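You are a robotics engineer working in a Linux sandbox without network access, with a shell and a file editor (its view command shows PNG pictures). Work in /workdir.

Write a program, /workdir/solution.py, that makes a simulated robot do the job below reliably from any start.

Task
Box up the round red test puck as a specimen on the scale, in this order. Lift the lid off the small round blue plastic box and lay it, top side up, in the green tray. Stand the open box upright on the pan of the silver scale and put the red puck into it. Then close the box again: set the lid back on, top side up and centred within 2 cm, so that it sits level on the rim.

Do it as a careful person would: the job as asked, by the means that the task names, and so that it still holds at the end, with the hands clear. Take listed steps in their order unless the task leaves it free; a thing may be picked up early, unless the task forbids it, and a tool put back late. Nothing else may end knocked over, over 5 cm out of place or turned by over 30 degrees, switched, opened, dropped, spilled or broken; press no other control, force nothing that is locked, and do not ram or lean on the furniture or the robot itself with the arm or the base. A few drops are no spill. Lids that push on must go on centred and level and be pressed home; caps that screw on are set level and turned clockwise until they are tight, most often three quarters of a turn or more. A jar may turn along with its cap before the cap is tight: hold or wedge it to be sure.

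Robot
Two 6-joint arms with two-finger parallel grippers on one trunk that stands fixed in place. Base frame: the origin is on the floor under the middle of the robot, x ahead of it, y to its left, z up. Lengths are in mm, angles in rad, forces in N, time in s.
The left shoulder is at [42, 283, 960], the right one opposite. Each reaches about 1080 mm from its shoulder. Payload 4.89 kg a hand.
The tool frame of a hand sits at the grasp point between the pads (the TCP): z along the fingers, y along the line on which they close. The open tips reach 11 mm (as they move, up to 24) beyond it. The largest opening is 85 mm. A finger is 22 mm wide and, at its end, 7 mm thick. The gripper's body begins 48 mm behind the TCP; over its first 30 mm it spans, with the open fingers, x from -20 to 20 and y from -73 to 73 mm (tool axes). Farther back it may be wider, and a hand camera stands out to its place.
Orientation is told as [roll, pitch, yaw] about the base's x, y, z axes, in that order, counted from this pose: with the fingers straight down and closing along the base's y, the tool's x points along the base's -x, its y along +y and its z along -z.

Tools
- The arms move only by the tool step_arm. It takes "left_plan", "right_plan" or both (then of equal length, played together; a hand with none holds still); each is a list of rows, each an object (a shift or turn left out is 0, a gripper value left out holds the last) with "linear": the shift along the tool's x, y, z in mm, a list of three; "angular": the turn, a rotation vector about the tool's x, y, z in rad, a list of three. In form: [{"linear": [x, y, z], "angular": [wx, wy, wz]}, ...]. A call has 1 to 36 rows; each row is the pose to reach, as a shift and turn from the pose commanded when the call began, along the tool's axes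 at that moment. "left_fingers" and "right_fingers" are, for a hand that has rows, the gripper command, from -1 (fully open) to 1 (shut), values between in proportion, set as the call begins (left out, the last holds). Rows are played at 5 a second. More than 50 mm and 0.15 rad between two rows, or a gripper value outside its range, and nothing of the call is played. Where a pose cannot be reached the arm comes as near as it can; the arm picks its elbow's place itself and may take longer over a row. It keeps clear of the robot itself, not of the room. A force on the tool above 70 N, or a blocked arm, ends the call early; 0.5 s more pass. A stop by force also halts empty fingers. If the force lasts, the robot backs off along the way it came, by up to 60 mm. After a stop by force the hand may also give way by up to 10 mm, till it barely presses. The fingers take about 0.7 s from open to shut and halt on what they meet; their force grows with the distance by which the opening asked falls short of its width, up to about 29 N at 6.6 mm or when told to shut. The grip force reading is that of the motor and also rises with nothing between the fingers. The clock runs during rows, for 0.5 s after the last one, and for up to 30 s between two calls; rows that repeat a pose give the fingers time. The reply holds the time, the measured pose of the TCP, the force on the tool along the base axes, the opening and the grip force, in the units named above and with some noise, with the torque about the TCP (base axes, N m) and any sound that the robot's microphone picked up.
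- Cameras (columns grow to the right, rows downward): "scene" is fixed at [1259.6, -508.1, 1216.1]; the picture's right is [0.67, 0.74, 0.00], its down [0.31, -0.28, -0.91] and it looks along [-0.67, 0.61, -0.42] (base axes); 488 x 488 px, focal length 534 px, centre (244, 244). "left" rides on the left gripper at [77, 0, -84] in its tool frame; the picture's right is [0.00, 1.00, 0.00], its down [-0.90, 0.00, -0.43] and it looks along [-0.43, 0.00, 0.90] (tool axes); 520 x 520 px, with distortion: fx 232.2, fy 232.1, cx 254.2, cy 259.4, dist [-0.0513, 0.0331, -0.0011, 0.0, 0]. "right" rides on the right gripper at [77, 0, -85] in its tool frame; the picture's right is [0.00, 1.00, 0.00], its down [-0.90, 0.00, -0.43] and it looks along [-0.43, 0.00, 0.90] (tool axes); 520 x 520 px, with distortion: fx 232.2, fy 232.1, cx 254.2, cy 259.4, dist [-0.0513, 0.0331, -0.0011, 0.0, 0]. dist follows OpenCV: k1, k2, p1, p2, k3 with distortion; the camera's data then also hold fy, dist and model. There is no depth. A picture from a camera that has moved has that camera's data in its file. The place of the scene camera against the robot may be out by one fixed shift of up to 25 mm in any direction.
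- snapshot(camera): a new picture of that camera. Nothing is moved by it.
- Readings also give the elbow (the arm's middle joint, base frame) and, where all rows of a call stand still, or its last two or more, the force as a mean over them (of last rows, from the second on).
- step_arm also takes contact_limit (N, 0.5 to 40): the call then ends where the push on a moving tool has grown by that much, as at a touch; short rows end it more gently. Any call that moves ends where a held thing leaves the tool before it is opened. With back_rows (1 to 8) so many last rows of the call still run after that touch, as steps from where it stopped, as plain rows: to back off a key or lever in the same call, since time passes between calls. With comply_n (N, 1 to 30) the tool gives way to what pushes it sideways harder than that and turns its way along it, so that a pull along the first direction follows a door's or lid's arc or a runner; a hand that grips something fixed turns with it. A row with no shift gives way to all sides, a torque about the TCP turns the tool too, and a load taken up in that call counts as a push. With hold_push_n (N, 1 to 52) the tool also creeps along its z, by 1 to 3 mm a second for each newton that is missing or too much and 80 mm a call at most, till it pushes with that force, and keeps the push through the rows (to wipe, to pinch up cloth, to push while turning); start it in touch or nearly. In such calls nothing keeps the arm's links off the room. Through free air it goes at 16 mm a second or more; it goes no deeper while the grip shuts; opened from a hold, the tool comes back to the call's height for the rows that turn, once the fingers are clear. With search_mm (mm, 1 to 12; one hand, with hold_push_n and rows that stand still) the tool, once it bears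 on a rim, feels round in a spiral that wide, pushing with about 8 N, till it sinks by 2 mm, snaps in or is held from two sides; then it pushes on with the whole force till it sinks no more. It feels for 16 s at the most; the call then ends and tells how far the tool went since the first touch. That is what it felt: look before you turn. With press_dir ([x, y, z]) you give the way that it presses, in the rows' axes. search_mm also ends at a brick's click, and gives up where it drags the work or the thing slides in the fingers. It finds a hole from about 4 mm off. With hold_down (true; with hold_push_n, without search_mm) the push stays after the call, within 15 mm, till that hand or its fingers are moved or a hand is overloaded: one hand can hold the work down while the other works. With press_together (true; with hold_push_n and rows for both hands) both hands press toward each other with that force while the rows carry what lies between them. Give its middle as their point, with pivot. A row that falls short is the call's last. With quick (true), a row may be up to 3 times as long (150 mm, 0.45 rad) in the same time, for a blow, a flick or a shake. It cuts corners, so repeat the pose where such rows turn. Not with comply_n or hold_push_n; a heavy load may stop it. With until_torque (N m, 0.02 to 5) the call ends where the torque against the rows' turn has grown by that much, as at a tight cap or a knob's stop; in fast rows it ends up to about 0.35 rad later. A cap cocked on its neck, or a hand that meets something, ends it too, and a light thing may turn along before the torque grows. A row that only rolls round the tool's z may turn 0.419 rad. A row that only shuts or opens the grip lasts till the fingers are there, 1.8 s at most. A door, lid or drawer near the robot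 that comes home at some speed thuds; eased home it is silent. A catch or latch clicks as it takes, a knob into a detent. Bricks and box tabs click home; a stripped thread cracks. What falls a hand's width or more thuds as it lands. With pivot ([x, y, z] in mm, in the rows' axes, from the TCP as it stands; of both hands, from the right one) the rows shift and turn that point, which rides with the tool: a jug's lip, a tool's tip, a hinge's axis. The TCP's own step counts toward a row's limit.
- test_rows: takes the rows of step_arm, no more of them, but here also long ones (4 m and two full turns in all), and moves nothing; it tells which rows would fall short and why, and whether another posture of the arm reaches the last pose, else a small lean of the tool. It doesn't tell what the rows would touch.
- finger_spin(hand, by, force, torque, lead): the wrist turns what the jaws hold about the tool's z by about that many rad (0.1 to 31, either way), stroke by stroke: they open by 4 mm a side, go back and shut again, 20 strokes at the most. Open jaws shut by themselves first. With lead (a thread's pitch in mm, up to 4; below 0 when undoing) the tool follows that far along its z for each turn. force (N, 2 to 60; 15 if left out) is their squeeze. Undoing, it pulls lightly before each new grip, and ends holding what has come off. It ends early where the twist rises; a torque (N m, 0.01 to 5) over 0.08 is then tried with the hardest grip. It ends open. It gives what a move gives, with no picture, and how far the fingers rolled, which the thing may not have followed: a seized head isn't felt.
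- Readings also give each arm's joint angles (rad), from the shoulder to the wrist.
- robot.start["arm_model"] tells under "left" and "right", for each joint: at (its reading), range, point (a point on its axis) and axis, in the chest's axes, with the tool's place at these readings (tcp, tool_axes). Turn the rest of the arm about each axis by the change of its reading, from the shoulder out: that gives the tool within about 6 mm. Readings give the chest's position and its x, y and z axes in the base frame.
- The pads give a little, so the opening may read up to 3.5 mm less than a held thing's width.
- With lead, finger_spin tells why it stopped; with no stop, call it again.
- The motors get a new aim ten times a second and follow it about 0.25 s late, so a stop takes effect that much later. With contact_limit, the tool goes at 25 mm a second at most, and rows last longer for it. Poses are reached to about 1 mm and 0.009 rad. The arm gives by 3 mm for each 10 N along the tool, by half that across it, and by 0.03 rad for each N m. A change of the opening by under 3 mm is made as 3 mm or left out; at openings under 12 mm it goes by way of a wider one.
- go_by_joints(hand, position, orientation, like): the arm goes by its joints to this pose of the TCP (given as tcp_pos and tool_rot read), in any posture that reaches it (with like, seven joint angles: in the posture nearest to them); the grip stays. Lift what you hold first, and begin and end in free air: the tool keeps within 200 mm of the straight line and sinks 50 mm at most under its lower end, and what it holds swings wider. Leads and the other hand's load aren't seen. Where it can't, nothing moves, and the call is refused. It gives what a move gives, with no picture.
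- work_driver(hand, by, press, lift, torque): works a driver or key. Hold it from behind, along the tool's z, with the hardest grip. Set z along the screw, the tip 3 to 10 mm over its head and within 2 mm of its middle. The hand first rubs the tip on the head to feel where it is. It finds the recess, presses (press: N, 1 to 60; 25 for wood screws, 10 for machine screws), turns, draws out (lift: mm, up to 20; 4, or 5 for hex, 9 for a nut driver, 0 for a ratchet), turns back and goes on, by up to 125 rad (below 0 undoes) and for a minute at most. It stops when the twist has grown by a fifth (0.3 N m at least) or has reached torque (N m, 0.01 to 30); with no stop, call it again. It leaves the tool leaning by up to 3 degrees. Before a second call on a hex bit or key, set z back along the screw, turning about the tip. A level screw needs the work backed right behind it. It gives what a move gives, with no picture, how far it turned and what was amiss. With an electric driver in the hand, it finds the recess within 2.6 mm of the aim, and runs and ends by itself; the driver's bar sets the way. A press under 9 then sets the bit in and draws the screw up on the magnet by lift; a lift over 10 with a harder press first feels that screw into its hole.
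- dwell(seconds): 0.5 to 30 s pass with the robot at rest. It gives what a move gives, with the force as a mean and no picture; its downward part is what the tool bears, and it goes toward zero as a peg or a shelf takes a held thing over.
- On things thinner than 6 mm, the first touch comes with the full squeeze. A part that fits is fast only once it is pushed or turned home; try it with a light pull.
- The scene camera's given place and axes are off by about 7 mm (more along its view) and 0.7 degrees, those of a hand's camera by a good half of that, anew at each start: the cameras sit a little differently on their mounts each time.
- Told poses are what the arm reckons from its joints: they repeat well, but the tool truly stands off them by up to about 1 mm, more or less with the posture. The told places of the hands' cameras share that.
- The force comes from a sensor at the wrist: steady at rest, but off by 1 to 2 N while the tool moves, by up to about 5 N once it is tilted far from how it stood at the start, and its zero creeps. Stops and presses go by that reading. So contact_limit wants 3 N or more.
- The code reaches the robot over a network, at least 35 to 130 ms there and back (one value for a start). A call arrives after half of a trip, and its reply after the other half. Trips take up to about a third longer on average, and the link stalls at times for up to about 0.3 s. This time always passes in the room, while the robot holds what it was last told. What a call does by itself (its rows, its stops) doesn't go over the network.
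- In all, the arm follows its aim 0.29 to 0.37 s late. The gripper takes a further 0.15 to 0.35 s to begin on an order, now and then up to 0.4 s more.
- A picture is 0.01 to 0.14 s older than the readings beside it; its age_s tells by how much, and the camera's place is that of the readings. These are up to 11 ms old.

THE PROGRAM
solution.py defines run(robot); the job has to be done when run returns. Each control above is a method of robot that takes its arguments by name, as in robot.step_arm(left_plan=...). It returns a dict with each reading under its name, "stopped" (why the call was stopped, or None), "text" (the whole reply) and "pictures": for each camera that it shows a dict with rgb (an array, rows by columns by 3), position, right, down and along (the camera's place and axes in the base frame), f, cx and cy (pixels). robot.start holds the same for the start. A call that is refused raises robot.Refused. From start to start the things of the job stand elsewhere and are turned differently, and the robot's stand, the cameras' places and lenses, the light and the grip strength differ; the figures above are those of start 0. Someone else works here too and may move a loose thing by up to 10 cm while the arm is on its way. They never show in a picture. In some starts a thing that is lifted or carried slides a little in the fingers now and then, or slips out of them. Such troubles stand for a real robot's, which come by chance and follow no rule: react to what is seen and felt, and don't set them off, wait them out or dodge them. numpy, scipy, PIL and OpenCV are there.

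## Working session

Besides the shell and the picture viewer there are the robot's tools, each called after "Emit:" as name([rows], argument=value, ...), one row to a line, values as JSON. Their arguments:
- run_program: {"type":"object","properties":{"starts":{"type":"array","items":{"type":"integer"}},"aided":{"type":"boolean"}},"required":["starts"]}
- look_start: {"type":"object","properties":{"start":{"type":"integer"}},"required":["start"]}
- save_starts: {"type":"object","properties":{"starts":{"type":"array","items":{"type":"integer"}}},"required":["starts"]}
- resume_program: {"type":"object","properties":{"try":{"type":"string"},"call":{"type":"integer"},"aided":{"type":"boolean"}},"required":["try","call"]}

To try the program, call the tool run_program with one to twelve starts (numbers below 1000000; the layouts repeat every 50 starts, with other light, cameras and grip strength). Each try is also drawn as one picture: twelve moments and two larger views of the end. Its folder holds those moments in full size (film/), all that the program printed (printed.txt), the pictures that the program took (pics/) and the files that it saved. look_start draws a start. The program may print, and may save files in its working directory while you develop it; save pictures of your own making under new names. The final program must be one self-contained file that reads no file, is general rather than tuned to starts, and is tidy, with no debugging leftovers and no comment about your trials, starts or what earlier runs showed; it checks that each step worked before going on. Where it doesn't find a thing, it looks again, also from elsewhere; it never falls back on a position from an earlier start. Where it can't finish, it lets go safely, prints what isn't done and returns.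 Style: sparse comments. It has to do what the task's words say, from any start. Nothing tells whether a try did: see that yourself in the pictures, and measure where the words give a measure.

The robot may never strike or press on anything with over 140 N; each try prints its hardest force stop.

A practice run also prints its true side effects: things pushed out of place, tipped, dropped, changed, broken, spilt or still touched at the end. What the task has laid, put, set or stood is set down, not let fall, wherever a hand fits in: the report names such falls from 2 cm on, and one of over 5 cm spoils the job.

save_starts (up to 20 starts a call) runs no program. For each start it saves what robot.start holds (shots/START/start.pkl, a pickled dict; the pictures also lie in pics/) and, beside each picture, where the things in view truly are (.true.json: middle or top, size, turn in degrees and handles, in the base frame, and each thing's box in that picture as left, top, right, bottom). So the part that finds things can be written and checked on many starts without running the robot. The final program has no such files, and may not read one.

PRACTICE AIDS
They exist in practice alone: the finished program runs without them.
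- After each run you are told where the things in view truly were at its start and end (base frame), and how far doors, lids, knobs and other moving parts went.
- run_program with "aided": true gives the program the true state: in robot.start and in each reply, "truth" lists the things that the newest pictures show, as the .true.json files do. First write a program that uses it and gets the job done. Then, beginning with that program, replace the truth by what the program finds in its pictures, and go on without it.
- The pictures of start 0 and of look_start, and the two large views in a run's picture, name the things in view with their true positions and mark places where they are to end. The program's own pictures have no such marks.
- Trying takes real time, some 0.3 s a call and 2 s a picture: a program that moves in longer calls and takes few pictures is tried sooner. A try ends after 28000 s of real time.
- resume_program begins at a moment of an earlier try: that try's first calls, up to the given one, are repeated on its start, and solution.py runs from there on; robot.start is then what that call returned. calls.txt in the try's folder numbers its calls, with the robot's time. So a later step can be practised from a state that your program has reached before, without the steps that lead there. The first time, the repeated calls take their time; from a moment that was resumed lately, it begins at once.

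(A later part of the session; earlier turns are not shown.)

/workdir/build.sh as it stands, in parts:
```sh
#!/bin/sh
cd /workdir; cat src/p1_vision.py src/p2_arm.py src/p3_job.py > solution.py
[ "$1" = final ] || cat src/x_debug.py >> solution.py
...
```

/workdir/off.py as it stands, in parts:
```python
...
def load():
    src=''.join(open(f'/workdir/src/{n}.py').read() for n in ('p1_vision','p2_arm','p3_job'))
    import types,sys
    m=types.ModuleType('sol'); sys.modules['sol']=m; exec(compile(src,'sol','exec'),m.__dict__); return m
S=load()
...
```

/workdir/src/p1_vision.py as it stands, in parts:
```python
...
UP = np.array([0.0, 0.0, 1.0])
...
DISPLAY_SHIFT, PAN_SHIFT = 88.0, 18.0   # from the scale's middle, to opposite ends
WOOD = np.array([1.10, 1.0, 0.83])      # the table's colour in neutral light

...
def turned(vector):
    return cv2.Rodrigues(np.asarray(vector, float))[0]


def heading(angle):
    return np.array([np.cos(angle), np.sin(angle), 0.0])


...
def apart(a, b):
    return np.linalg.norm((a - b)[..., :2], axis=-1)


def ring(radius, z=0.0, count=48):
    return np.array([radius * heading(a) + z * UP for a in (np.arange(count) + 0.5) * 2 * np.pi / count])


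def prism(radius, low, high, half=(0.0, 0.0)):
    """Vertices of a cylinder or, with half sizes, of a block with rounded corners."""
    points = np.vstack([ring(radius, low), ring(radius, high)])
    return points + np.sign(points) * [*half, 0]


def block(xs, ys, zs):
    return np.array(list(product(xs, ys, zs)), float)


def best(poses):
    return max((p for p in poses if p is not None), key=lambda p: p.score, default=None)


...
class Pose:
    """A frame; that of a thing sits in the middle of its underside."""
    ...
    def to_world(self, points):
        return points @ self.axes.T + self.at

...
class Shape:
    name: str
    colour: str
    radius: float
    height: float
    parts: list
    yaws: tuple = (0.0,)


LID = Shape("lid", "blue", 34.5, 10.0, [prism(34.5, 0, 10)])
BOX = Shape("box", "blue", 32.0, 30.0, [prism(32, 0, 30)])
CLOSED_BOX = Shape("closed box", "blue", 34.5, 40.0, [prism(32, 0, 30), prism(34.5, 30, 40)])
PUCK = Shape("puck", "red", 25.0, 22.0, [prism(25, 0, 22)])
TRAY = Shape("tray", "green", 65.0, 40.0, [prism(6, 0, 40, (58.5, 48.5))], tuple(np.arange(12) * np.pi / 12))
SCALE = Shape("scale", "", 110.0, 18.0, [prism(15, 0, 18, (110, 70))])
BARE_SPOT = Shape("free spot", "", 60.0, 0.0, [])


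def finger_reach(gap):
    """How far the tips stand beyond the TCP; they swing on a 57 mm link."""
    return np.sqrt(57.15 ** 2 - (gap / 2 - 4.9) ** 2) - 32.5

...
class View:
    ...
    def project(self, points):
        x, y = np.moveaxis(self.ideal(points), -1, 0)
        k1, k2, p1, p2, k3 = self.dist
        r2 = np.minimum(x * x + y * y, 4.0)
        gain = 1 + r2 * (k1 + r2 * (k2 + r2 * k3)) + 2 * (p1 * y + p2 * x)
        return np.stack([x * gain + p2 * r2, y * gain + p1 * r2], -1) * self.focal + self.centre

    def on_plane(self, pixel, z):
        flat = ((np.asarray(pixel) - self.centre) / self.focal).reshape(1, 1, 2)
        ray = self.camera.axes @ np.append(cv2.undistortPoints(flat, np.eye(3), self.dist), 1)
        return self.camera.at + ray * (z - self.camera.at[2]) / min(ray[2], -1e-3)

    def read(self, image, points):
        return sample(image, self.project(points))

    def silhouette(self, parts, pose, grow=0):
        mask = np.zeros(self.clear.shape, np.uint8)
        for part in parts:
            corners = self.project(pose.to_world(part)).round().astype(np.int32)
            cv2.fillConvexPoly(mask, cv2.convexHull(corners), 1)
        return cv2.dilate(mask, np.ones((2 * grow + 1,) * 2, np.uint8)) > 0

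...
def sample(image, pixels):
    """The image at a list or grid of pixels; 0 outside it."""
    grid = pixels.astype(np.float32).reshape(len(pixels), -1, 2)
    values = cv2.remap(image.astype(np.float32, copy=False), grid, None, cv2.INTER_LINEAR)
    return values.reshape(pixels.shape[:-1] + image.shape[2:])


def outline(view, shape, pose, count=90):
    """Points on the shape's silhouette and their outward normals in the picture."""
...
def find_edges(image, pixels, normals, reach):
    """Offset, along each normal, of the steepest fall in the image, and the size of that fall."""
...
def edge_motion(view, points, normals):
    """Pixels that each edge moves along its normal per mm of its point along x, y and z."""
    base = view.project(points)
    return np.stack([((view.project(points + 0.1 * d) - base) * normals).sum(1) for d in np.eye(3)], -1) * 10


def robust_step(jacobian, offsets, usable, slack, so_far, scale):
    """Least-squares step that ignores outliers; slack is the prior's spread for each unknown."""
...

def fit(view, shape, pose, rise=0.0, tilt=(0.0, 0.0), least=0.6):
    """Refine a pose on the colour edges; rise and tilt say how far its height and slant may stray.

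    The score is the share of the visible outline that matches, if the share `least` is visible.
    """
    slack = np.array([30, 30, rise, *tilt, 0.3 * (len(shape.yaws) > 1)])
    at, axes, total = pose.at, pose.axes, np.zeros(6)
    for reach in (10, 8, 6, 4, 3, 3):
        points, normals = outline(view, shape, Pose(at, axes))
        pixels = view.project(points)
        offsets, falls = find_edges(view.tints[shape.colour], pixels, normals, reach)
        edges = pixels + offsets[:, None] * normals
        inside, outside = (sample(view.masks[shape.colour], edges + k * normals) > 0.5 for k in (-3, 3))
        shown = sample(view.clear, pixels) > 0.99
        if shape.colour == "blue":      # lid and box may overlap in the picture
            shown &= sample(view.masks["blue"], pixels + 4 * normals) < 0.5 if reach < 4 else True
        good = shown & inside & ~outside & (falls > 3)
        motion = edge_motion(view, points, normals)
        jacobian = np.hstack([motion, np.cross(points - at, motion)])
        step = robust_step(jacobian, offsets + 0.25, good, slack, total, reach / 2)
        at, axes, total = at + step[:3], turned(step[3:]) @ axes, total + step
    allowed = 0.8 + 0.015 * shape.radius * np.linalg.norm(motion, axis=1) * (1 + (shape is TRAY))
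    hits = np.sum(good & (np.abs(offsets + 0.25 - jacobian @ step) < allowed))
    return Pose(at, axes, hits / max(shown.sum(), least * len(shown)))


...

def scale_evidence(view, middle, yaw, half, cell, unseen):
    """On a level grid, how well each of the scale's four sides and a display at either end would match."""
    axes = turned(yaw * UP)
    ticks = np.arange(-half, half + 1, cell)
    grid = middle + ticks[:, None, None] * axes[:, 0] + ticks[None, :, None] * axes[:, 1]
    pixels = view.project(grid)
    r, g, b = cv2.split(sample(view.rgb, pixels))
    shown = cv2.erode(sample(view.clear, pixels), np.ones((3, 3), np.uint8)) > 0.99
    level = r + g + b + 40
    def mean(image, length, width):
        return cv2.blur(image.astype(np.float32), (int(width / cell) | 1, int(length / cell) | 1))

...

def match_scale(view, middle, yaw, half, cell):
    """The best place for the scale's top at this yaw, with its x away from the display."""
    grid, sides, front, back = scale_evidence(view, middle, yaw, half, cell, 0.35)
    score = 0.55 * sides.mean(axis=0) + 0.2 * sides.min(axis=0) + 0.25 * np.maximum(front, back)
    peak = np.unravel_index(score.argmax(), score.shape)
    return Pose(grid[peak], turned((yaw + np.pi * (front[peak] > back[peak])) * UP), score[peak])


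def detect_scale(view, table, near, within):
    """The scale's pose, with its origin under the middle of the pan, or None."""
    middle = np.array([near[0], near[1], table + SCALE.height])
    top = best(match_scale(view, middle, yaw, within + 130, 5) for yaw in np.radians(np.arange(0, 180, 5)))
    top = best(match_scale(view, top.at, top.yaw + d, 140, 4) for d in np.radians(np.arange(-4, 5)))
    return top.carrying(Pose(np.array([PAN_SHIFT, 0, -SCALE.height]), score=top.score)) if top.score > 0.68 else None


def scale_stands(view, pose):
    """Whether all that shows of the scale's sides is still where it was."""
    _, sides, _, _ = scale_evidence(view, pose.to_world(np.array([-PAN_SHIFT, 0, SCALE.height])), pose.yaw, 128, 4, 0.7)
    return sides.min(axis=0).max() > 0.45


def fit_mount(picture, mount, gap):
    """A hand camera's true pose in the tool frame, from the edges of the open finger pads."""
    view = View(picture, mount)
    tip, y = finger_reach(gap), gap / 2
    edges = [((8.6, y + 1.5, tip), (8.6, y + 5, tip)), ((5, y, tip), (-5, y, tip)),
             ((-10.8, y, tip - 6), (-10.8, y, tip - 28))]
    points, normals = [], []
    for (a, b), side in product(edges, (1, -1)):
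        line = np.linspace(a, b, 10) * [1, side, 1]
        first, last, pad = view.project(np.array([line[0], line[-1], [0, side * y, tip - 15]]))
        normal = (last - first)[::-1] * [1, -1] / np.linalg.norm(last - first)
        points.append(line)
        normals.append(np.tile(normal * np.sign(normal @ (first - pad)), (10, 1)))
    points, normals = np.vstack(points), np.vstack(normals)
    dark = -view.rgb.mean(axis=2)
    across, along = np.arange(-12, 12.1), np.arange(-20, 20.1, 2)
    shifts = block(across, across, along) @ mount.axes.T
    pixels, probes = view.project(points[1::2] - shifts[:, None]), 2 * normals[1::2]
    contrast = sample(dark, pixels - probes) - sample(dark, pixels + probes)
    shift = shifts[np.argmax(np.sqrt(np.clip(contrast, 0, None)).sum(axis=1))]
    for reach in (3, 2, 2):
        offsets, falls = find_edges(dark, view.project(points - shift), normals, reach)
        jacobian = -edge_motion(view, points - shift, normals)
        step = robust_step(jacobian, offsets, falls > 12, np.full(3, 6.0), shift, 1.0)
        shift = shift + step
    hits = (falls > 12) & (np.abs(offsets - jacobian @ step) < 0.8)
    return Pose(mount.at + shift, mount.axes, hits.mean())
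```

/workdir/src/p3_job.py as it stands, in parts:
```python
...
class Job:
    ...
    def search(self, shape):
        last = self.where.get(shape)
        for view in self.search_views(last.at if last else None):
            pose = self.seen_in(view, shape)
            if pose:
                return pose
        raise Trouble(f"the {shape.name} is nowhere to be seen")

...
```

View /tmp/a.png

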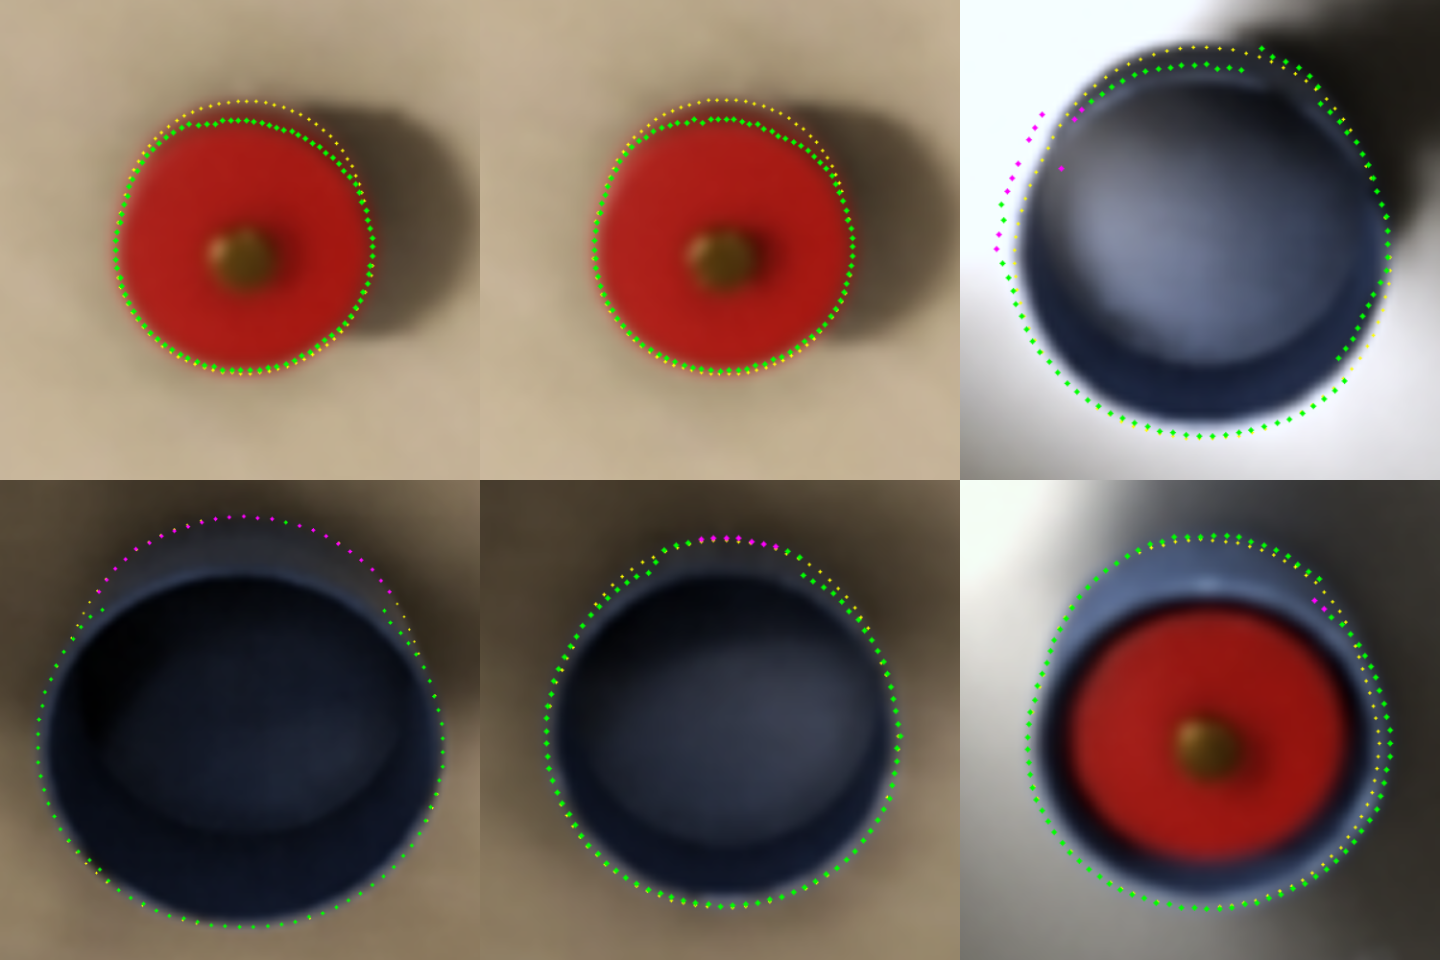

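```bash
cd /workdir && python3 - <<'E'
import json,glob
sz={}
for f in glob.glob('shots/*/pics/*.true.json'):
    for t in json.load(open(f))['things']:
        if 'size' in t: sz.setdefault(t['name'],set()).add((tuple(t['size']),tuple(t.get('foot_top_z',()))))
for k,v in sz.items(): print(k,list(v)[:3])
E
for r in 007_start8 007_start13 007_start14; do echo == $r; grep -B7 -A0 "left the tool" runs/$r/log.txt | grep -E "grip|->" | cut -c1-130 | tail -4; grep -A14 "left the tool" runs/$r/log.txt | grep seen | head -1; done; echo; grep -h "grip \[" runs/007*/log.txt | sed 's/.*grip/grip/' | awk '{print $NF}' | sort -n | awk '{a[NR]=$1}END{print "grip scores",a[1],a[int(NR*.02)],a[int(NR*.1)],a[int(NR/2)],NR}'
```

```text
tin lid [((69.0, 69.0, 10.0), (790.0, 800.0))]
parts tray [((130.0, 110.0, 40.0), (760.0, 800.0))]
round tin [((64.0, 64.0, 30.0), (760.0, 790.0))]
parts scale pan [((146.0, 140.0), ())]
test puck [((50.0, 50.0, 24.0), (760.0, 784.0))]
parts scale [((170.0, 220.0, 18.0), (760.0, 778.0))]
phone [((72.0, 148.0, 8.0), (760.0, 768.0))]
usb meter [((11.0, 24.0, 68.0), (760.0, 771.0))]
usb charger [((52.0, 30.0, 50.0), (760.0, 790.0))]
charging pad [((100.0, 100.0, 9.0), (760.0, 769.0))]
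usb plug [((8.0, 16.0, 45.0), (760.0, 768.0))]
== 007_start8
    r t99.5 -> [ 811.5 -378.2  796.4] yaw -0.12 lean -0.00 err [0.  0.  0.2] gap 48.4 F [0.0, 0.4, 0.5] {'right_fingers': 1.0} 
    r t101.6 -> [ 810.7 -378.6  853.9] yaw -0.12 lean -0.00 err [-0.8 -0.4 -0.5] gap 48.4 F [0.2, 0.1, -1.2]  
  look 23 right mount [ 76.2  -2.  -83.2] 1.00 grip [ 0.4 -0.2 35.5] lean -0.042 s 0.98
    r t104.5 -> [ 769.5 -135.9  856.8] yaw -0.81 lean -0.01 err [  52.  -288.8   -3.4] gap 20.8 F [0.7, 0.2, -0.3]  stopped in row
  seen puck [ 777.4 -187.6  760.7] tilt 0.00 s 0.82
== 007_start13
    l t93.5 -> [861.4 114.2 831.8] yaw -0.20 lean -0.00 err [-0.2  0.4  0.3] gap 72.4 F [-0.1, 0.0, 0.4]  
    l t96.1 -> [861.7 113.5 794.3] yaw -0.20 lean 0.01 err [ 0.1 -0.3 -0.2] gap 72.4 F [0.1, 0.3, 0.7] {'contact_limit': 4.5} 
    l t98.5 -> [861.6 113.6 794.4] yaw -0.21 lean 0.01 err [-0.1  0.1  0.1] gap 48.4 F [-0.5, -0.1, 0.4] {'left_fingers': 1.0} 
    l t100.8 -> [861.8 113.  852.7] yaw -0.21 lean 0.01 err [ 0.2 -0.6  0.3] gap 37.2 F [-0.4, 0.0, 0.0]  stopped in row 7 (left h
  seen puck [864.2 144.3 759.5] tilt 0.00 s 0.83
== 007_start14
    r t90.2 -> [ 752.6 -250.5  831.9] yaw 0.05 lean 0.00 err [ 0.4 -0.4 -0. ] gap 72.2 F [-0.5, 0.7, 0.1]  
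    r t92.8 -> [ 752.5 -250.4  794.6] yaw 0.05 lean 0.00 err [ 0.3 -0.3 -0.3] gap 72.2 F [-0.2, -0.1, 0.2] {'contact_limit': 4.5} 
    r t95.0 -> [ 752.5 -250.4  794.8] yaw 0.05 lean 0.00 err [0.  0.  0.2] gap 48.8 F [-0.4, 0.1, 0.1] {'right_fingers': 1.0} 
    r t96.7 -> [ 751.8 -250.2  849.2] yaw 0.05 lean -0.01 err [-0.7  0.2 -3.6] gap 37.7 F [-0.7, 0.2, -0.2]  stopped in row 7 (rig
  seen puck [ 751.2 -238.7  759.9] tilt 0.00 s 0.81

grip scores 0.64 0.67 0.78 0.90 199
```

```bash
cd /workdir && python3 - <<'E'
import re,glob,numpy as np
# slides: changes of grip between consecutive looks of a carry
for f in sorted(glob.glob('runs/00[567]*/log.txt')):
    prev=None;name=''
    for l in open(f):
        if l.startswith('>> pick'): prev=None;name=l.strip()
        m=re.search(r'grip \[(.*?)\] lean (\S+) s (\S+)',l)
        if m:
            g=np.append(np.array(m[1].split(),float),float(m[2]))
            if prev is not None and (np.abs(g-prev)[:3].max()>1.8 or abs(g[3]-prev[3])>.05): print(f[5:17],name,prev,g,m[3])
            prev=g
E
```

```text
005_start1/l >> pick left puck in the box [ 1.9   -0.1   34.7    0.066] [ 2.4   -0.1   38.4    0.043] 1.00
007_start13/ >> pick left lid in the tray [ 0.00e+00  2.00e-01  1.81e+01 -4.00e-03] [-1.8    1.3   16.8    0.107] 0.72
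007_start13/ >> pick left box on the pan [-4.     0.6   27.2    0.079] [ 9.00e-01  0.00e+00  2.45e+01 -3.00e-03] 0.85
007_start14/ >> pick left lid on the box [ 2.30e+00  1.00e-01  1.71e+01 -6.00e-03] [2.20e+00 1.00e-01 1.46e+01 3.00e-03] 0.95
007_start9/l >> pick left box on the pan [ 2.00e-01 -2.00e-01  2.52e+01 -1.00e-03] [ 4.00e-01 -2.00e-01  2.12e+01 -1.70e-02] 0.94
```

```bash
cd /workdir && cp -r src src_v1 && python3 - <<'E'
p='src/p1_vision.py'; s=open(p).read()

s=s.replace('''WOOD = np.array''','''FAINTEST = {"blue": 0.03, "red": 0.3, "green": 0.1}     # least hue that can still be a thing of that colour
WOOD = np.array''')

s=s.replace('''    parts: list
    yaws: tuple = (0.0,)

''','''    parts: list
    yaws: tuple = (0.0,)

    def middle(self, pose):
        return pose.to_world(self.height / 2 * UP)

    def centred(self, middle, axes, score=0.0):
        return Pose(middle - self.height / 2 * axes[:, 2], axes, score)

    def lowest(self, pose):
        return pose.to_world(self.parts[0])[:, 2].min()

    def flipped(self, pose):
        return self.centred(self.middle(pose), pose.axes * [1, -1, -1], pose.score)

''')
s=s.replace('''SCALE = Shape("scale", "", 110.0, 18.0, [prism(15, 0, 18, (110, 70))])
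BARE_SPOT = Shape("free spot", "", 60.0, 0.0, [])
''','''SCALE = Shape("scale", "", 110.0, 18.0, [prism(15, 0, 18, (95, 70))])
BARE_SPOT = Shape("free spot", "", 60.0, 0.0, [])
TUMBLES = [turned(tilt * heading(step * share * 2 * np.pi))
           for tilt, count, share in ((0, 1, 1), (0.4, 6, 1 / 6), (0.8, 10, 1 / 10), (1.2, 12, 1 / 12), (1.57, 6, 1 / 12))
           for step in range(count)]
''')

old=s[s.index('def fit(view, shape'):s.index('def scale_evidence(')]
new='''def edge_terms(view, shape, pose, reach):
    """For each outline point: how its pixel moves with the pose, where its edge lies, and how well it agrees."""
    points, normals = outline(view, shape, pose)
    pixels, tint, mask = view.project(points), view.tints[shape.colour], view.masks[shape.colour]
    hue = tint / view.level
    offsets, falls = find_edges(tint, pixels, normals, reach)

    def borders(edges, margin):
        inner, outer = edges - margin * normals, edges + margin * normals
        within = sample(mask, inner) > 0.5 if reach > 4 else sample(hue, inner) > FAINTEST[shape.colour]
        return within & (sample(mask, outer) < 0.5) & (sample(hue, inner) - sample(hue, outer) > 0.03)

    shown = sample(view.clear, pixels) > 0.99
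    if shape.colour == "blue" and reach < 4:      # lid and box may overlap in the picture
        shown &= sample(mask, pixels + 4 * normals) < 0.5
    motion = edge_motion(view, points, normals)
    allowed = 0.8 + 0.015 * shape.radius * np.linalg.norm(motion, axis=1) * (1 + (shape is TRAY))
    good = shown & borders(pixels + offsets[:, None] * normals, 3) & (falls > 3)
    return (np.hstack([motion, np.cross(points - pose.at, motion)]), offsets + 0.25, allowed,
            shown, good, shown & borders(pixels, 2.5))


def fit(views, shape, pose, rise=0.0, turn=(0.0, 0.0, 0.0), least=0.6):
    """Refine a pose on the colour edges; rise and turn say how far its height and axes may stray.

    The score is the share of the visible outline that matches, if the share `least` is visible.
    """
    slack = np.array([30, 30, rise, *turn[:2], 0.3 if shape is TRAY else turn[2]])
    total = np.zeros(6)
    for reach in (10, 8, 6, 4, 3, 3):
        terms = zip(*(edge_terms(view, shape, pose, reach) for view in views))
        jacobian, offsets, allowed, shown, good, rough = map(np.concatenate, terms)
        step = robust_step(jacobian, offsets, good, slack, total, reach / 2)
        pose, total = Pose(pose.at + step[:3], turned(step[3:]) @ pose.axes), total + step
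    exact = good & (np.abs(offsets - jacobian @ step) < allowed)
    pose.score = (0.6 * exact.sum() + 0.4 * rough.sum()) / max(shown.sum(), least * len(shown))
    return pose


def patches(view, shape):
    """The pixels of the shape's colour; the box may hold the puck."""
    mask = (view.masks[shape.colour] | (view.masks["red"] & (shape is BOX))) & (view.clear > 0)
    return cv2.morphologyEx(mask.astype(np.uint8), cv2.MORPH_CLOSE, np.ones((3, 3), np.uint8))


def coarse_match(views, shape, middle, shifts, turns):
    """For each turn, the shifted pose at which the shape's colour best fills its outline; best first."""
    signed = [(2 * patches(view, shape).astype(np.float32) - 1) * view.clear for view in views]
    poses = []
    for axes in turns:
        match = 0
        for view, image in zip(views, signed):
            rim = outline(view, shape, shape.centred(middle, axes), 32)[0] - middle
            inner, outer = (view.read(image, middle + shifts[:, None] + k * rim).mean(1) for k in (0.85, 1.15))
            match = match + (inner - outer / 2) / len(views)
        poses.append(shape.centred(middle + shifts[match.argmax()], axes, match.max()))
    return sorted(poses, key=lambda pose: -pose.score)


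def guesses(view, shape, z, near, within, turns):
    """Rough poses at about height z, one for each patch of the shape's colour that could be it."""
    _, _, stats, middles = cv2.connectedComponentsWithStats(patches(view, shape))
    for area, middle in zip(stats[1:, cv2.CC_STAT_AREA], middles[1:]):
        seed = view.on_plane(middle, z + shape.height / 2) if area >= 40 else None
        if seed is None or apart(seed, view.camera.at) > 1800 or (near is not None and apart(seed, near) > within):
            continue
        share = area / max(view.silhouette(shape.parts, shape.centred(seed, np.eye(3))).sum(), 1)
        steps = 12 if share < 1.4 else 30       # a large patch may be several things
        span = np.arange(-steps, steps + 1) * 0.1 * shape.radius
        if share > 0.15:
            pose = coarse_match([view], shape, seed, block(span, span, (0,)), turns)[0]
            if pose.score > 0.3:
                yield pose


def shows_hollow(view, shape, pose):
    """Whether the upper face has a rim round an inside of another shade, as the open box has."""
    rim, inside = (pose.to_world(ring(shape.radius - inset, shape.height)) for inset in (1.8, 7))
    shown = view.read(view.clear, rim) * view.read(view.clear, inside) > 0.99
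    blue = np.log(view.rgb[..., 2] + 10)
    return shown.any() and np.median(np.abs(view.read(blue, rim) - view.read(blue, inside))[shown]) > 0.18


def looks_right(view, shape, pose):
    """Tell box from lid where the camera is near enough."""
    far = np.linalg.norm(pose.at - view.camera.at) > 400
    return far or shape not in (LID, BOX) or shows_hollow(view, shape, pose) == (shape is BOX)


def detect(view, shape, z, near=None, within=np.inf, rise=0.0):
    """The best match of a shape that stands upright at about height z, or None."""
    turns = [turned(yaw * UP) for yaw in shape.yaws]
    poses = (fit([view], shape, guess, rise) for guess in guesses(view, shape, z, near, within, turns))
    return best(p for p in poses if p.score > 0.6 and looks_right(view, shape, p))


def fit_tumbled(views, shape, rough):
    """The pose of a round thing that may lie any way, with the axis towards its top."""
    span = np.arange(-24, 25, 6)
    starts = coarse_match(views, shape, shape.middle(rough), block(span, span, span[1:]), TUMBLES)[:6]
    pose = best(fit(views, shape, start, 20, (0.3, 0.3, 0.3)) for start in starts + [rough])
    pose = shape.flipped(pose) if pose.tilt > np.pi / 2 else pose
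    if shape is LID or (shape is PUCK and pose.tilt < 1.2):
        return pose
    votes = 0.0
    for view in views:
        sight = view.camera.at - shape.middle(pose)
        facing = pose.axes[:, 2] @ sight / np.linalg.norm(sight)
        face = pose if facing > 0 else shape.flipped(pose)
        pin = view.read(view.masks["red"], face.to_world(ring(2, shape.height, 6))).mean() < 0.5
        votes += facing ** 3 * (1 if (pin if shape is PUCK else shows_hollow(view, shape, face)) else -1)
    return pose if votes >= 0 else shape.flipped(pose)


'''
s=s.replace(old,new)

old=s[s.index('def match_scale('):s.index('def fit_mount(')]
new='''def match_scale(view, middle, yaw, half, cell):
    """The best place for the scale's top at this yaw, and how clearly its x points away from the display."""
    grid, sides, front, back = scale_evidence(view, middle, yaw, half, cell, 0.35)
    score = 0.55 * sides.mean(axis=0) + 0.2 * sides.min(axis=0) + 0.25 * np.maximum(front, back)
    peak = np.unravel_index(score.argmax(), score.shape)
    return Pose(grid[peak], turned(yaw * UP), score[peak]), back[peak] - front[peak]


def detect_scale(view, table, near, within):
    """The scale's pose or None, and a vector that points to its pan's end as far as that shows."""
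    middle = np.array([near[0], near[1], table + SCALE.height])
    top = best(match_scale(view, middle, yaw, within + 130, 5)[0] for yaw in np.radians(np.arange(0, 180, 5)))
    top, lead = max((match_scale(view, top.at, top.yaw + d, 140, 4) for d in np.radians(np.arange(-4, 5))),
                    key=lambda match: match[0].score)
    if top.score - 0.1 * abs(lead) < 0.6:
        return None, np.zeros(3)
    return Pose(top.at - SCALE.height * UP, top.axes, top.score), lead * top.axes[:, 0]


def scale_stands(view, pose):
    """Whether all that shows of the scale's sides is still where it was."""
    _, sides, _, _ = scale_evidence(view, pose.at + SCALE.height * UP, pose.yaw, 128, 4, 0.7)
    return sides.min(axis=0).max() > 0.45


'''
s=s.replace(old,new)
open(p,'w').write(s)
E
cat > t12.py <<'E'
"""score positives and negatives over logged sightings"""
from off import *
import sys,pickle
from multiprocessing import Pool
def one(run):
    out=[];n=0
    for l in open(f'runs/{run}/log.txt'):
        m=re.match(r'\s+look (\d+)',l)
        if m: n=int(m[1])
        m=re.match(r'\s+(seen|fit pick) (lid|box|puck|tray) \[(.*?)\] tilt 0.00 s (\S+)',l)
        if m and n>2:
            v,tool,mount,p,L=view(run,n)
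            if L['grip']: continue
            sh=dict(lid=S.LID,box=S.BOX,puck=S.PUCK,tray=S.TRAY)[m[2]]; at=np.array(m[3].split(),float)
            q=S.detect(v,sh,at[2],at,230)
            t=S.fit([v],sh,S.Pose(at)) if sh is not S.TRAY else q
            r=dict(run=run,n=n,kind=m[1],shape=m[2],old=float(m[4]),det=q.score if q else 0,derr=S.apart(q.at,at) if q else -1,track=t.score if t else 0,dist=np.linalg.norm(v.camera.at-at))
            if sh in (S.LID,S.BOX):
                rim, inside = (t.to_world(S.ring(sh.radius - inset, sh.height)) for inset in (1.8, 7))
                shown = v.read(v.clear, rim) * v.read(v.clear, inside) > 0.99
                blue = np.log(v.rgb[..., 2] + 10)
                r['hollow']=np.median(np.abs(v.read(blue, rim) - v.read(blue, inside))[shown])
                ot=S.BOX if sh is S.LID else S.LID
                w=[S.detect(v,ot,z,at,40) for z in (760,778)+((790,808) if ot is S.LID else ())]
                r['wrong']=max([x.score for x in w if x],default=0)
            out.append(r)
    return out
if __name__=='__main__':
    runs=[os.path.basename(d) for g in sys.argv[1:] for d in sorted(glob.glob('runs/'+g))]
    R=sum(Pool(4).map(one,runs),[]); pickle.dump(R,open('/tmp/R.pkl','wb'))
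    for sh in ('lid','box','puck','tray'):
      for kind in ('seen','fit pick'):
        a=[r for r in R if r['shape']==sh and r['kind']==kind]
        if not a: continue
        pc=lambda k:np.percentile([r[k] for r in a],[0,3,10,50,90,97,100]).round(2)
        print(sh,kind,len(a),'det',pc('det')[:4],'track',pc('track')[:4],*(['hollow',pc('hollow'),'wrong',pc('wrong')[-3:]] if 'hollow' in a[0] else []))
    for r in R:
        if (r['det']<.65 and r['kind']=='seen') or r['derr']>5 or r.get('wrong',0)>0 or r['track']<.55: print({k:(round(float(x),2) if not isinstance(x,(str,int)) else x) for k,x in r.items()})
E
nproc; time python3 t12.py '00[567]*' 2>&1 | cut -c1-220 | head -60
```

```text
2
lid seen 125 det [0.83 0.87 0.88 0.96] track [0.83 0.86 0.88 0.96] hollow [0.02 0.02 0.03 0.07 0.11 0.12 0.13] wrong [0. 0. 0.]
lid fit pick 42 det [0.6  0.66 0.67 0.9 ] track [0.61 0.65 0.67 0.9 ] hollow [0.04 0.04 0.05 0.08 0.12 0.13 0.14] wrong [0. 0. 0.]
box seen 124 det [0.   0.69 0.71 0.95] track [0.57 0.69 0.71 0.95] hollow [0.21 0.26 0.34 0.41 0.84 1.05 1.19] wrong [0.67 0.88 0.93]
box fit pick 33 det [0.   0.   0.   0.89] track [0.72 0.78 0.83 0.9 ] hollow [0.12 0.14 0.17 0.39 0.52 0.63 0.7 ] wrong [0.73 0.86 0.86]
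puck seen 111 det [0.   0.62 0.81 0.95] track [0.6  0.62 0.82 0.95]
puck fit pick 46 det [0.   0.   0.84 0.99] track [0.   0.5  0.83 0.99]
tray seen 44 det [0.91 1.   1.   1.  ] track [0.91 1.   1.   1.  ]
{'run': '005_start1', 'n': 26, 'kind': 'fit pick', 'shape': 'box', 'old': 0.88, 'det': 0.91, 'derr': 0.66, 'track': 0.9, 'dist': 137.3, 'hollow': 0.27, 'wrong': 0.64}
{'run': '006_start16', 'n': 16, 'kind': 'fit pick', 'shape': 'box', 'old': 0.81, 'det': 0, 'derr': -1, 'track': 0.9, 'dist': 134.41, 'hollow': 0.12, 'wrong': 0.67}
{'run': '006_start16', 'n': 19, 'kind': 'seen', 'shape': 'box', 'old': 1.0, 'det': 1.0, 'derr': 0.48, 'track': 1.0, 'dist': 267.81, 'hollow': 0.36, 'wrong': 0.63}
{'run': '006_start17', 'n': 15, 'kind': 'seen', 'shape': 'box', 'old': 0.71, 'det': 1.0, 'derr': 0.31, 'track': 1.0, 'dist': 171.32, 'hollow': 0.42, 'wrong': 0.69}
{'run': '006_start17', 'n': 16, 'kind': 'fit pick', 'shape': 'box', 'old': 0.7, 'det': 1.0, 'derr': 0.25, 'track': 1.0, 'dist': 130.51, 'hollow': 0.59, 'wrong': 0.73}
{'run': '006_start17', 'n': 19, 'kind': 'seen', 'shape': 'box', 'old': 1.0, 'det': 0.99, 'derr': 0.18, 'track': 0.99, 'dist': 254.36, 'hollow': 0.41, 'wrong': 0.88}
{'run': '006_start17', 'n': 33, 'kind': 'seen', 'shape': 'box', 'old': 0.57, 'det': 0, 'derr': -1, 'track': 0.57, 'dist': 423.01, 'hollow': 0.23, 'wrong': 0.88}
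{'run': '006_start17', 'n': 35, 'kind': 'seen', 'shape': 'box', 'old': 0.76, 'det': 0.95, 'derr': 1.96, 'track': 0.95, 'dist': 531.19, 'hollow': 0.61, 'wrong': 0.93}
{'run': '006_start17', 'n': 37, 'kind': 'seen', 'shape': 'box', 'old': 0.57, 'det': 0, 'derr': -1, 'track': 0.57, 'dist': 423.55, 'hollow': 0.21, 'wrong': 0.89}
{'run': '006_start17', 'n': 39, 'kind': 'seen', 'shape': 'box', 'old': 0.66, 'det': 0.96, 'derr': 1.76, 'track': 0.95, 'dist': 531.27, 'hollow': 0.64, 'wrong': 0.91}
{'run': '006_start17', 'n': 43, 'kind': 'seen', 'shape': 'puck', 'old': 0.62, 'det': 0.62, 'derr': 1.83, 'track': 0.62, 'dist': 293.83}
{'run': '006_start17', 'n': 44, 'kind': 'seen', 'shape': 'puck', 'old': 0.58, 'det': 0.6, 'derr': 2.36, 'track': 0.6, 'dist': 188.43}
{'run': '006_start17', 'n': 45, 'kind': 'fit pick', 'shape': 'puck', 'old': 0.4, 'det': 0, 'derr': -1, 'track': 0.51, 'dist': 144.4}
{'run': '006_start17', 'n': 55, 'kind': 'seen', 'shape': 'puck', 'old': 0.62, 'det': 0.62, 'derr': 1.87, 'track': 0.62, 'dist': 293.94}
{'run': '006_start17', 'n': 60, 'kind': 'seen', 'shape': 'puck', 'old': 0.61, 'det': 0.62, 'derr': 1.2, 'track': 0.62, 'dist': 293.69}
{'run': '006_start17', 'n': 61, 'kind': 'seen', 'shape': 'puck', 'old': 0.56, 'det': 0, 'derr': -1, 'track': 0.6, 'dist': 189.36}
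{'run': '006_start17', 'n': 62, 'kind': 'fit pick', 'shape': 'puck', 'old': 0.4, 'det': 0, 'derr': -1, 'track': 0.52, 'dist': 144.18}
{'run': '006_start17', 'n': 63, 'kind': 'seen', 'shape': 'puck', 'old': 0.61, 'det': 0.62, 'derr': 1.83, 'track': 0.62, 'dist': 294.63}
{'run': '006_start17', 'n': 65, 'kind': 'seen', 'shape': 'puck', 'old': 0.61, 'det': 0.62, 'derr': 2.0, 'track': 0.62, 'dist': 293.1}
{'run': '006_start17', 'n': 66, 'kind': 'seen', 'shape': 'puck', 'old': 0.57, 'det': 0.6, 'derr': 2.49, 'track': 0.6, 'dist': 187.9}
{'run': '006_start17', 'n': 67, 'kind': 'fit pick', 'shape': 'puck', 'old': 0.38, 'det': 0, 'derr': -1, 'track': 0.49, 'dist': 144.3}
{'run': '006_start17', 'n': 68, 'kind': 'seen', 'shape': 'puck', 'old': 0.61, 'det': 0.62, 'derr': 1.96, 'track': 0.62, 'dist': 294.16}
{'run': '006_start17', 'n': 73, 'kind': 'seen', 'shape': 'puck', 'old': 0.61, 'det': 0.62, 'derr': 1.86, 'track': 0.62, 'dist': 292.96}
{'run': '006_start17', 'n': 75, 'kind': 'seen', 'shape': 'puck', 'old': 0.61, 'det': 0.62, 'derr': 2.19, 'track': 0.62, 'dist': 293.8}
{'run': '006_start2', 'n': 15, 'kind': 'seen', 'shape': 'box', 'old': 0.67, 'det': 0.77, 'derr': 0.24, 'track': 0.77, 'dist': 172.77, 'hollow': 0.24, 'wrong': 0.73}
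{'run': '006_start2', 'n': 19, 'kind': 'fit pick', 'shape': 'box', 'old': 0.49, 'det': 0, 'derr': -1, 'track': 0.72, 'dist': 130.2, 'hollow': 0.17, 'wrong': 0.65}
{'run': '006_start3', 'n': 16, 'kind': 'fit pick', 'shape': 'box', 'old': 0.8, 'det': 0.9, 'derr': 0.62, 'track': 0.9, 'dist': 140.89, 'hollow': 0.38, 'wrong': 0.7}
{'run': '006_start3', 'n': 19, 'kind': 'seen', 'shape': 'box', 'old': 0.94, 'det': 0.99, 'derr': 0.34, 'track': 0.99, 'dist': 275.02, 'hollow': 0.41, 'wrong': 0.72}
{'run': '006_start4', 'n': 16, 'kind': 'fit pick', 'shape': 'box', 'old': 0.79, 'det': 0.91, 'derr': 0.51, 'track': 0.91, 'dist': 135.06, 'hollow': 0.39, 'wrong': 0.66}
{'run': '006_start5', 'n': 16, 'kind': 'fit pick', 'shape': 'box', 'old': 0.74, 'det': 0, 'derr': -1, 'track': 0.92, 'dist': 139.5, 'hollow': 0.17, 'wrong': 0.63}
{'run': '007_start10', 'n': 28, 'kind': 'seen', 'shape': 'box', 'old': 0.58, 'det': 0.7, 'derr': 0.79, 'track': 0.7, 'dist': 267.38, 'hollow': 0.46, 'wrong': 0.61}
{'run': '007_start10', 'n': 30, 'kind': 'fit pick', 'shape': 'box', 'old': 0.78, 'det': 0.91, 'derr': 0.95, 'track': 0.91, 'dist': 132.69, 'hollow': 0.42, 'wrong': 0.86}
{'run': '007_start10', 'n': 36, 'kind': 'seen', 'shape': 'box', 'old': 0.81, 'det': 0.88, 'derr': 0.64, 'track': 0.88, 'dist': 184.29, 'hollow': 0.36, 'wrong': 0.79}
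{'run': '007_start10', 'n': 37, 'kind': 'fit pick', 'shape': 'box', 'old': 0.81, 'det': 0.89, 'derr': 0.84, 'track': 0.89, 'dist': 134.0, 'hollow': 0.44, 'wrong': 0.65}
{'run': '007_start10', 'n': 42, 'kind': 'seen', 'shape': 'box', 'old': 0.6, 'det': 0.71, 'derr': 0.8, 'track': 0.71, 'dist': 267.2, 'hollow': 0.41, 'wrong': 0.62}
{'run': '007_start10', 'n': 44, 'kind': 'fit pick', 'shape': 'box', 'old': 0.79, 'det': 0.9, 'derr': 0.69, 'track': 0.9, 'dist': 133.11, 'hollow': 0.47, 'wrong': 0.84}
{'run': '007_start10', 'n': 51, 'kind': 'fit pick', 'shape': 'box', 'old': 0.82, 'det': 0.9, 'derr': 0.73, 'track': 0.9, 'dist': 132.92, 'hollow': 0.42, 'wrong': 0.68}
{'run': '007_start10', 'n': 68, 'kind': 'fit pick', 'shape': 'box', 'old': 0.81, 'det': 0.9, 'derr': 0.79, 'track': 0.89, 'dist': 133.4, 'hollow': 0.44, 'wrong': 0.86}
{'run': '007_start10', 'n': 73, 'kind': 'seen', 'shape': 'box', 'old': 0.59, 'det': 0.71, 'derr': 0.9, 'track': 0.72, 'dist': 267.74, 'hollow': 0.54, 'wrong': 0.62}
{'run': '007_start10', 'n': 75, 'kind': 'fit pick', 'shape': 'box', 'old': 0.83, 'det': 0.91, 'derr': 1.01, 'track': 0.9, 'dist': 132.87, 'hollow': 0.4, 'wrong': 0.69}
{'run': '007_start10', 'n': 89, 'kind': 'fit pick', 'shape': 'box', 'old': 0.83, 'det': 0.91, 'derr': 0.85, 'track': 0.91, 'dist': 133.0, 'hollow': 0.47, 'wrong': 0.67}
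{'run': '007_start10', 'n': 96, 'kind': 'fit pick', 'shape': 'box', 'old': 0.78, 'det': 0.9, 'derr': 0.63, 'track': 0.9, 'dist': 133.0, 'hollow': 0.34, 'wrong': 0.64}
{'run': '007_start10', 'n': 113, 'kind': 'fit pick', 'shape': 'box', 'old': 0.72, 'det': 0.88, 'derr': 1.48, 'track': 0.88, 'dist': 131.55, 'hollow': 0.42, 'wrong': 0.68}
{'run': '007_start11', 'n': 19, 'kind': 'seen', 'shape': 'box', 'old': 0.94, 'det': 0.97, 'derr': 0.39, 'track': 0.97, 'dist': 268.12, 'hollow': 0.41, 'wrong': 0.68}
{'run': '007_start12', 'n': 19, 'kind': 'fit pick', 'shape': 'box', 'old': 0.86, 'det': 0, 'derr': -1, 'track': 1.0, 'dist': 137.08, 'hollow': 0.15, 'wrong': 0.63}
{'run': '007_start14', 'n': 16, 'kind': 'fit pick', 'shape': 'box', 'old': 0.78, 'det': 0.89, 'derr': 0.39, 'track': 0.89, 'dist': 144.57, 'hollow': 0.43, 'wrong': 0.65}
{'run': '007_start14', 'n': 25, 'kind': 'fit pick', 'shape': 'puck', 'old': 0.0, 'det': 0.65, 'derr': 71.92, 'track': 0.0, 'dist': 148.96}
{'run': '007_start15', 'n': 16, 'kind': 'fit pick', 'shape': 'box', 'old': 0.79, 'det': 0.87, 'derr': 0.36, 'track': 0.87, 'dist': 129.73, 'hollow': 0.32, 'wrong': 0.66}
{'run': '007_start16', 'n': 16, 'kind': 'fit pick', 'shape': 'box', 'old': 0.87, 'det': 0, 'derr': -1, 'track': 0.91, 'dist': 134.72, 'hollow': 0.14, 'wrong': 0.66}
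{'run': '007_start16', 'n': 19, 'kind': 'seen', 'shape': 'box', 'old': 1.0, 'det': 1.0, 'derr': 0.49, 'track': 1.0, 'dist': 268.47, 'hollow': 0.34, 'wrong': 0.64}
{'run': '007_start17', 'n': 16, 'kind': 'seen', 'shape': 'box', 'old': 0.87, 'det': 0.99, 'derr': 0.44, 'track': 0.99, 'dist': 180.87, 'hollow': 0.46, 'wrong': 0.73}
{'run': '007_start17', 'n': 17, 'kind': 'fit pick', 'shape': 'box', 'old': 0.84, 'det': 0.89, 'derr': 0.4, 'track': 0.89, 'dist': 134.93, 'hollow': 0.7, 'wrong': 0.71}
{'run': '007_start17', 'n': 20, 'kind': 'seen', 'shape': 'box', 'old': 0.87, 'det': 0.91, 'derr': 0.5, 'track': 0.91, 'dist': 295.25, 'hollow': 0.4, 'wrong': 0.8}
real	0m44.277s
user	1m23.251s
sys	0m1.710s
```

```bash
cd /workdir && cat > t13.py <<'E'
from off import *
import sys,pickle
from multiprocessing import Pool
def feats(v,sh,t):
    ins=np.array([1.8,3.2,4.6,6,7.4,8.8,10.2,11.6])
    pts=np.array([t.to_world(S.ring(sh.radius-i,sh.height)) for i in ins])
    shown=(v.read(v.clear,pts)>.99).all(0)
    b=v.read(np.log(v.rgb[...,2]+10),pts)[:,shown]
    st=(b[:-3]-b[3:])
    return [np.median(np.abs(b[0]-b[4])),np.median(st.max(0)),np.median(np.abs(st).max(0)),np.median(np.ptp(b,axis=0)),np.median(np.ptp(b[1:],axis=0)),np.percentile(np.ptp(b,axis=0),70)]
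def one(run):
    out=[];n=0
    for l in open(f'runs/{run}/log.txt'):
        m=re.match(r'\s+look (\d+)',l)
        if m: n=int(m[1])
        m=re.match(r'\s+(seen|fit pick) (lid|box) \[(.*?)\] tilt 0.00 s (\S+)',l)
        if m and n>2:
            v,tool,mount,p,L=view(run,n)
            if L['grip']: continue
            sh=dict(lid=S.LID,box=S.BOX)[m[2]]; at=np.array(m[3].split(),float)
            if np.linalg.norm(v.camera.at-at)>400: continue
            t=S.fit([v],sh,S.Pose(at)); out.append((m[2],m[2],m[1],feats(v,sh,t),run,n))
            ot=S.BOX if sh is S.LID else S.LID
            for z in (760,778)+((790,808) if ot is S.LID else ()):
                for g in S.guesses(v,ot,z,at,40,[np.eye(3)]):
                    q=S.fit([v],ot,g)
                    if q.score>.6: out.append((m[2],ot.name,m[1],feats(v,ot,q),run,n))
    return out
if __name__=='__main__':
    runs=[os.path.basename(d) for g in sys.argv[1:] for d in sorted(glob.glob('runs/'+g))]
    R=sum(Pool(2).map(one,runs),[])
    np.set_printoptions(precision=2,suppress=True)
    for k in range(6):
        print('feat',k)
        for real,hyp in (('lid','lid'),('lid','box'),('box','box'),('box','lid')):
            a=[r[3][k] for r in R if r[:2]==(real,hyp)]
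            if a: print('  ',real,'as',hyp,len(a),np.percentile(a,[0,2,10,50,90,98,100]))
E
python3 t13.py '00[567]*'
```

```text
feat 0
   lid as lid 167 [0.02 0.02 0.03 0.08 0.11 0.13 0.14]
   lid as box 175 [0.01 0.01 0.01 0.03 0.1  0.13 0.16]
   box as box 153 [0.13 0.18 0.3  0.41 0.8  1.06 1.2 ]
   box as lid 325 [0.04 0.09 0.17 0.38 0.89 1.38 1.61]
feat 1
   lid as lid 167 [-0.07 -0.04 -0.03 -0.    0.02  0.06  0.09]
   lid as box 175 [-0.03 -0.03 -0.03  0.01  0.02  0.05  0.08]
   box as box 153 [-0.    0.17  0.27  0.39  0.8   1.05  1.13]
   box as lid 325 [-0.03  0.    0.09  0.39  0.91  1.28  1.54]
feat 2
   lid as lid 167 [0.02 0.03 0.04 0.07 0.1  0.12 0.13]
   lid as box 175 [0.01 0.01 0.01 0.03 0.09 0.12 0.14]
   box as box 153 [0.18 0.22 0.33 0.42 0.8  1.05 1.13]
   box as lid 325 [0.07 0.14 0.22 0.44 0.95 1.28 1.54]
feat 3
   lid as lid 167 [0.03 0.03 0.04 0.1  0.16 0.2  0.24]
   lid as box 175 [0.01 0.02 0.02 0.05 0.14 0.17 0.2 ]
   box as box 153 [0.29 0.3  0.4  0.56 1.05 1.3  1.37]
   box as lid 325 [0.09 0.19 0.33 0.57 1.13 1.56 1.67]
feat 4
   lid as lid 167 [0.01 0.01 0.02 0.06 0.11 0.15 0.19]
   lid as box 175 [0.01 0.01 0.01 0.03 0.09 0.11 0.15]
   box as box 153 [0.1  0.15 0.2  0.31 0.62 0.8  0.94]
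   box as lid 325 [0.08 0.13 0.23 0.4  0.79 1.3  1.41]
feat 5
   lid as lid 167 [0.04 0.05 0.06 0.13 0.23 0.33 0.52]
   lid as box 175 [0.02 0.02 0.03 0.08 0.22 0.3  0.53]
   box as box 153 [0.42 0.49 0.59 0.79 1.27 1.46 1.76]
   box as lid 325 [0.14 0.3  0.5  0.85 1.53 1.79 2.1 ]
```

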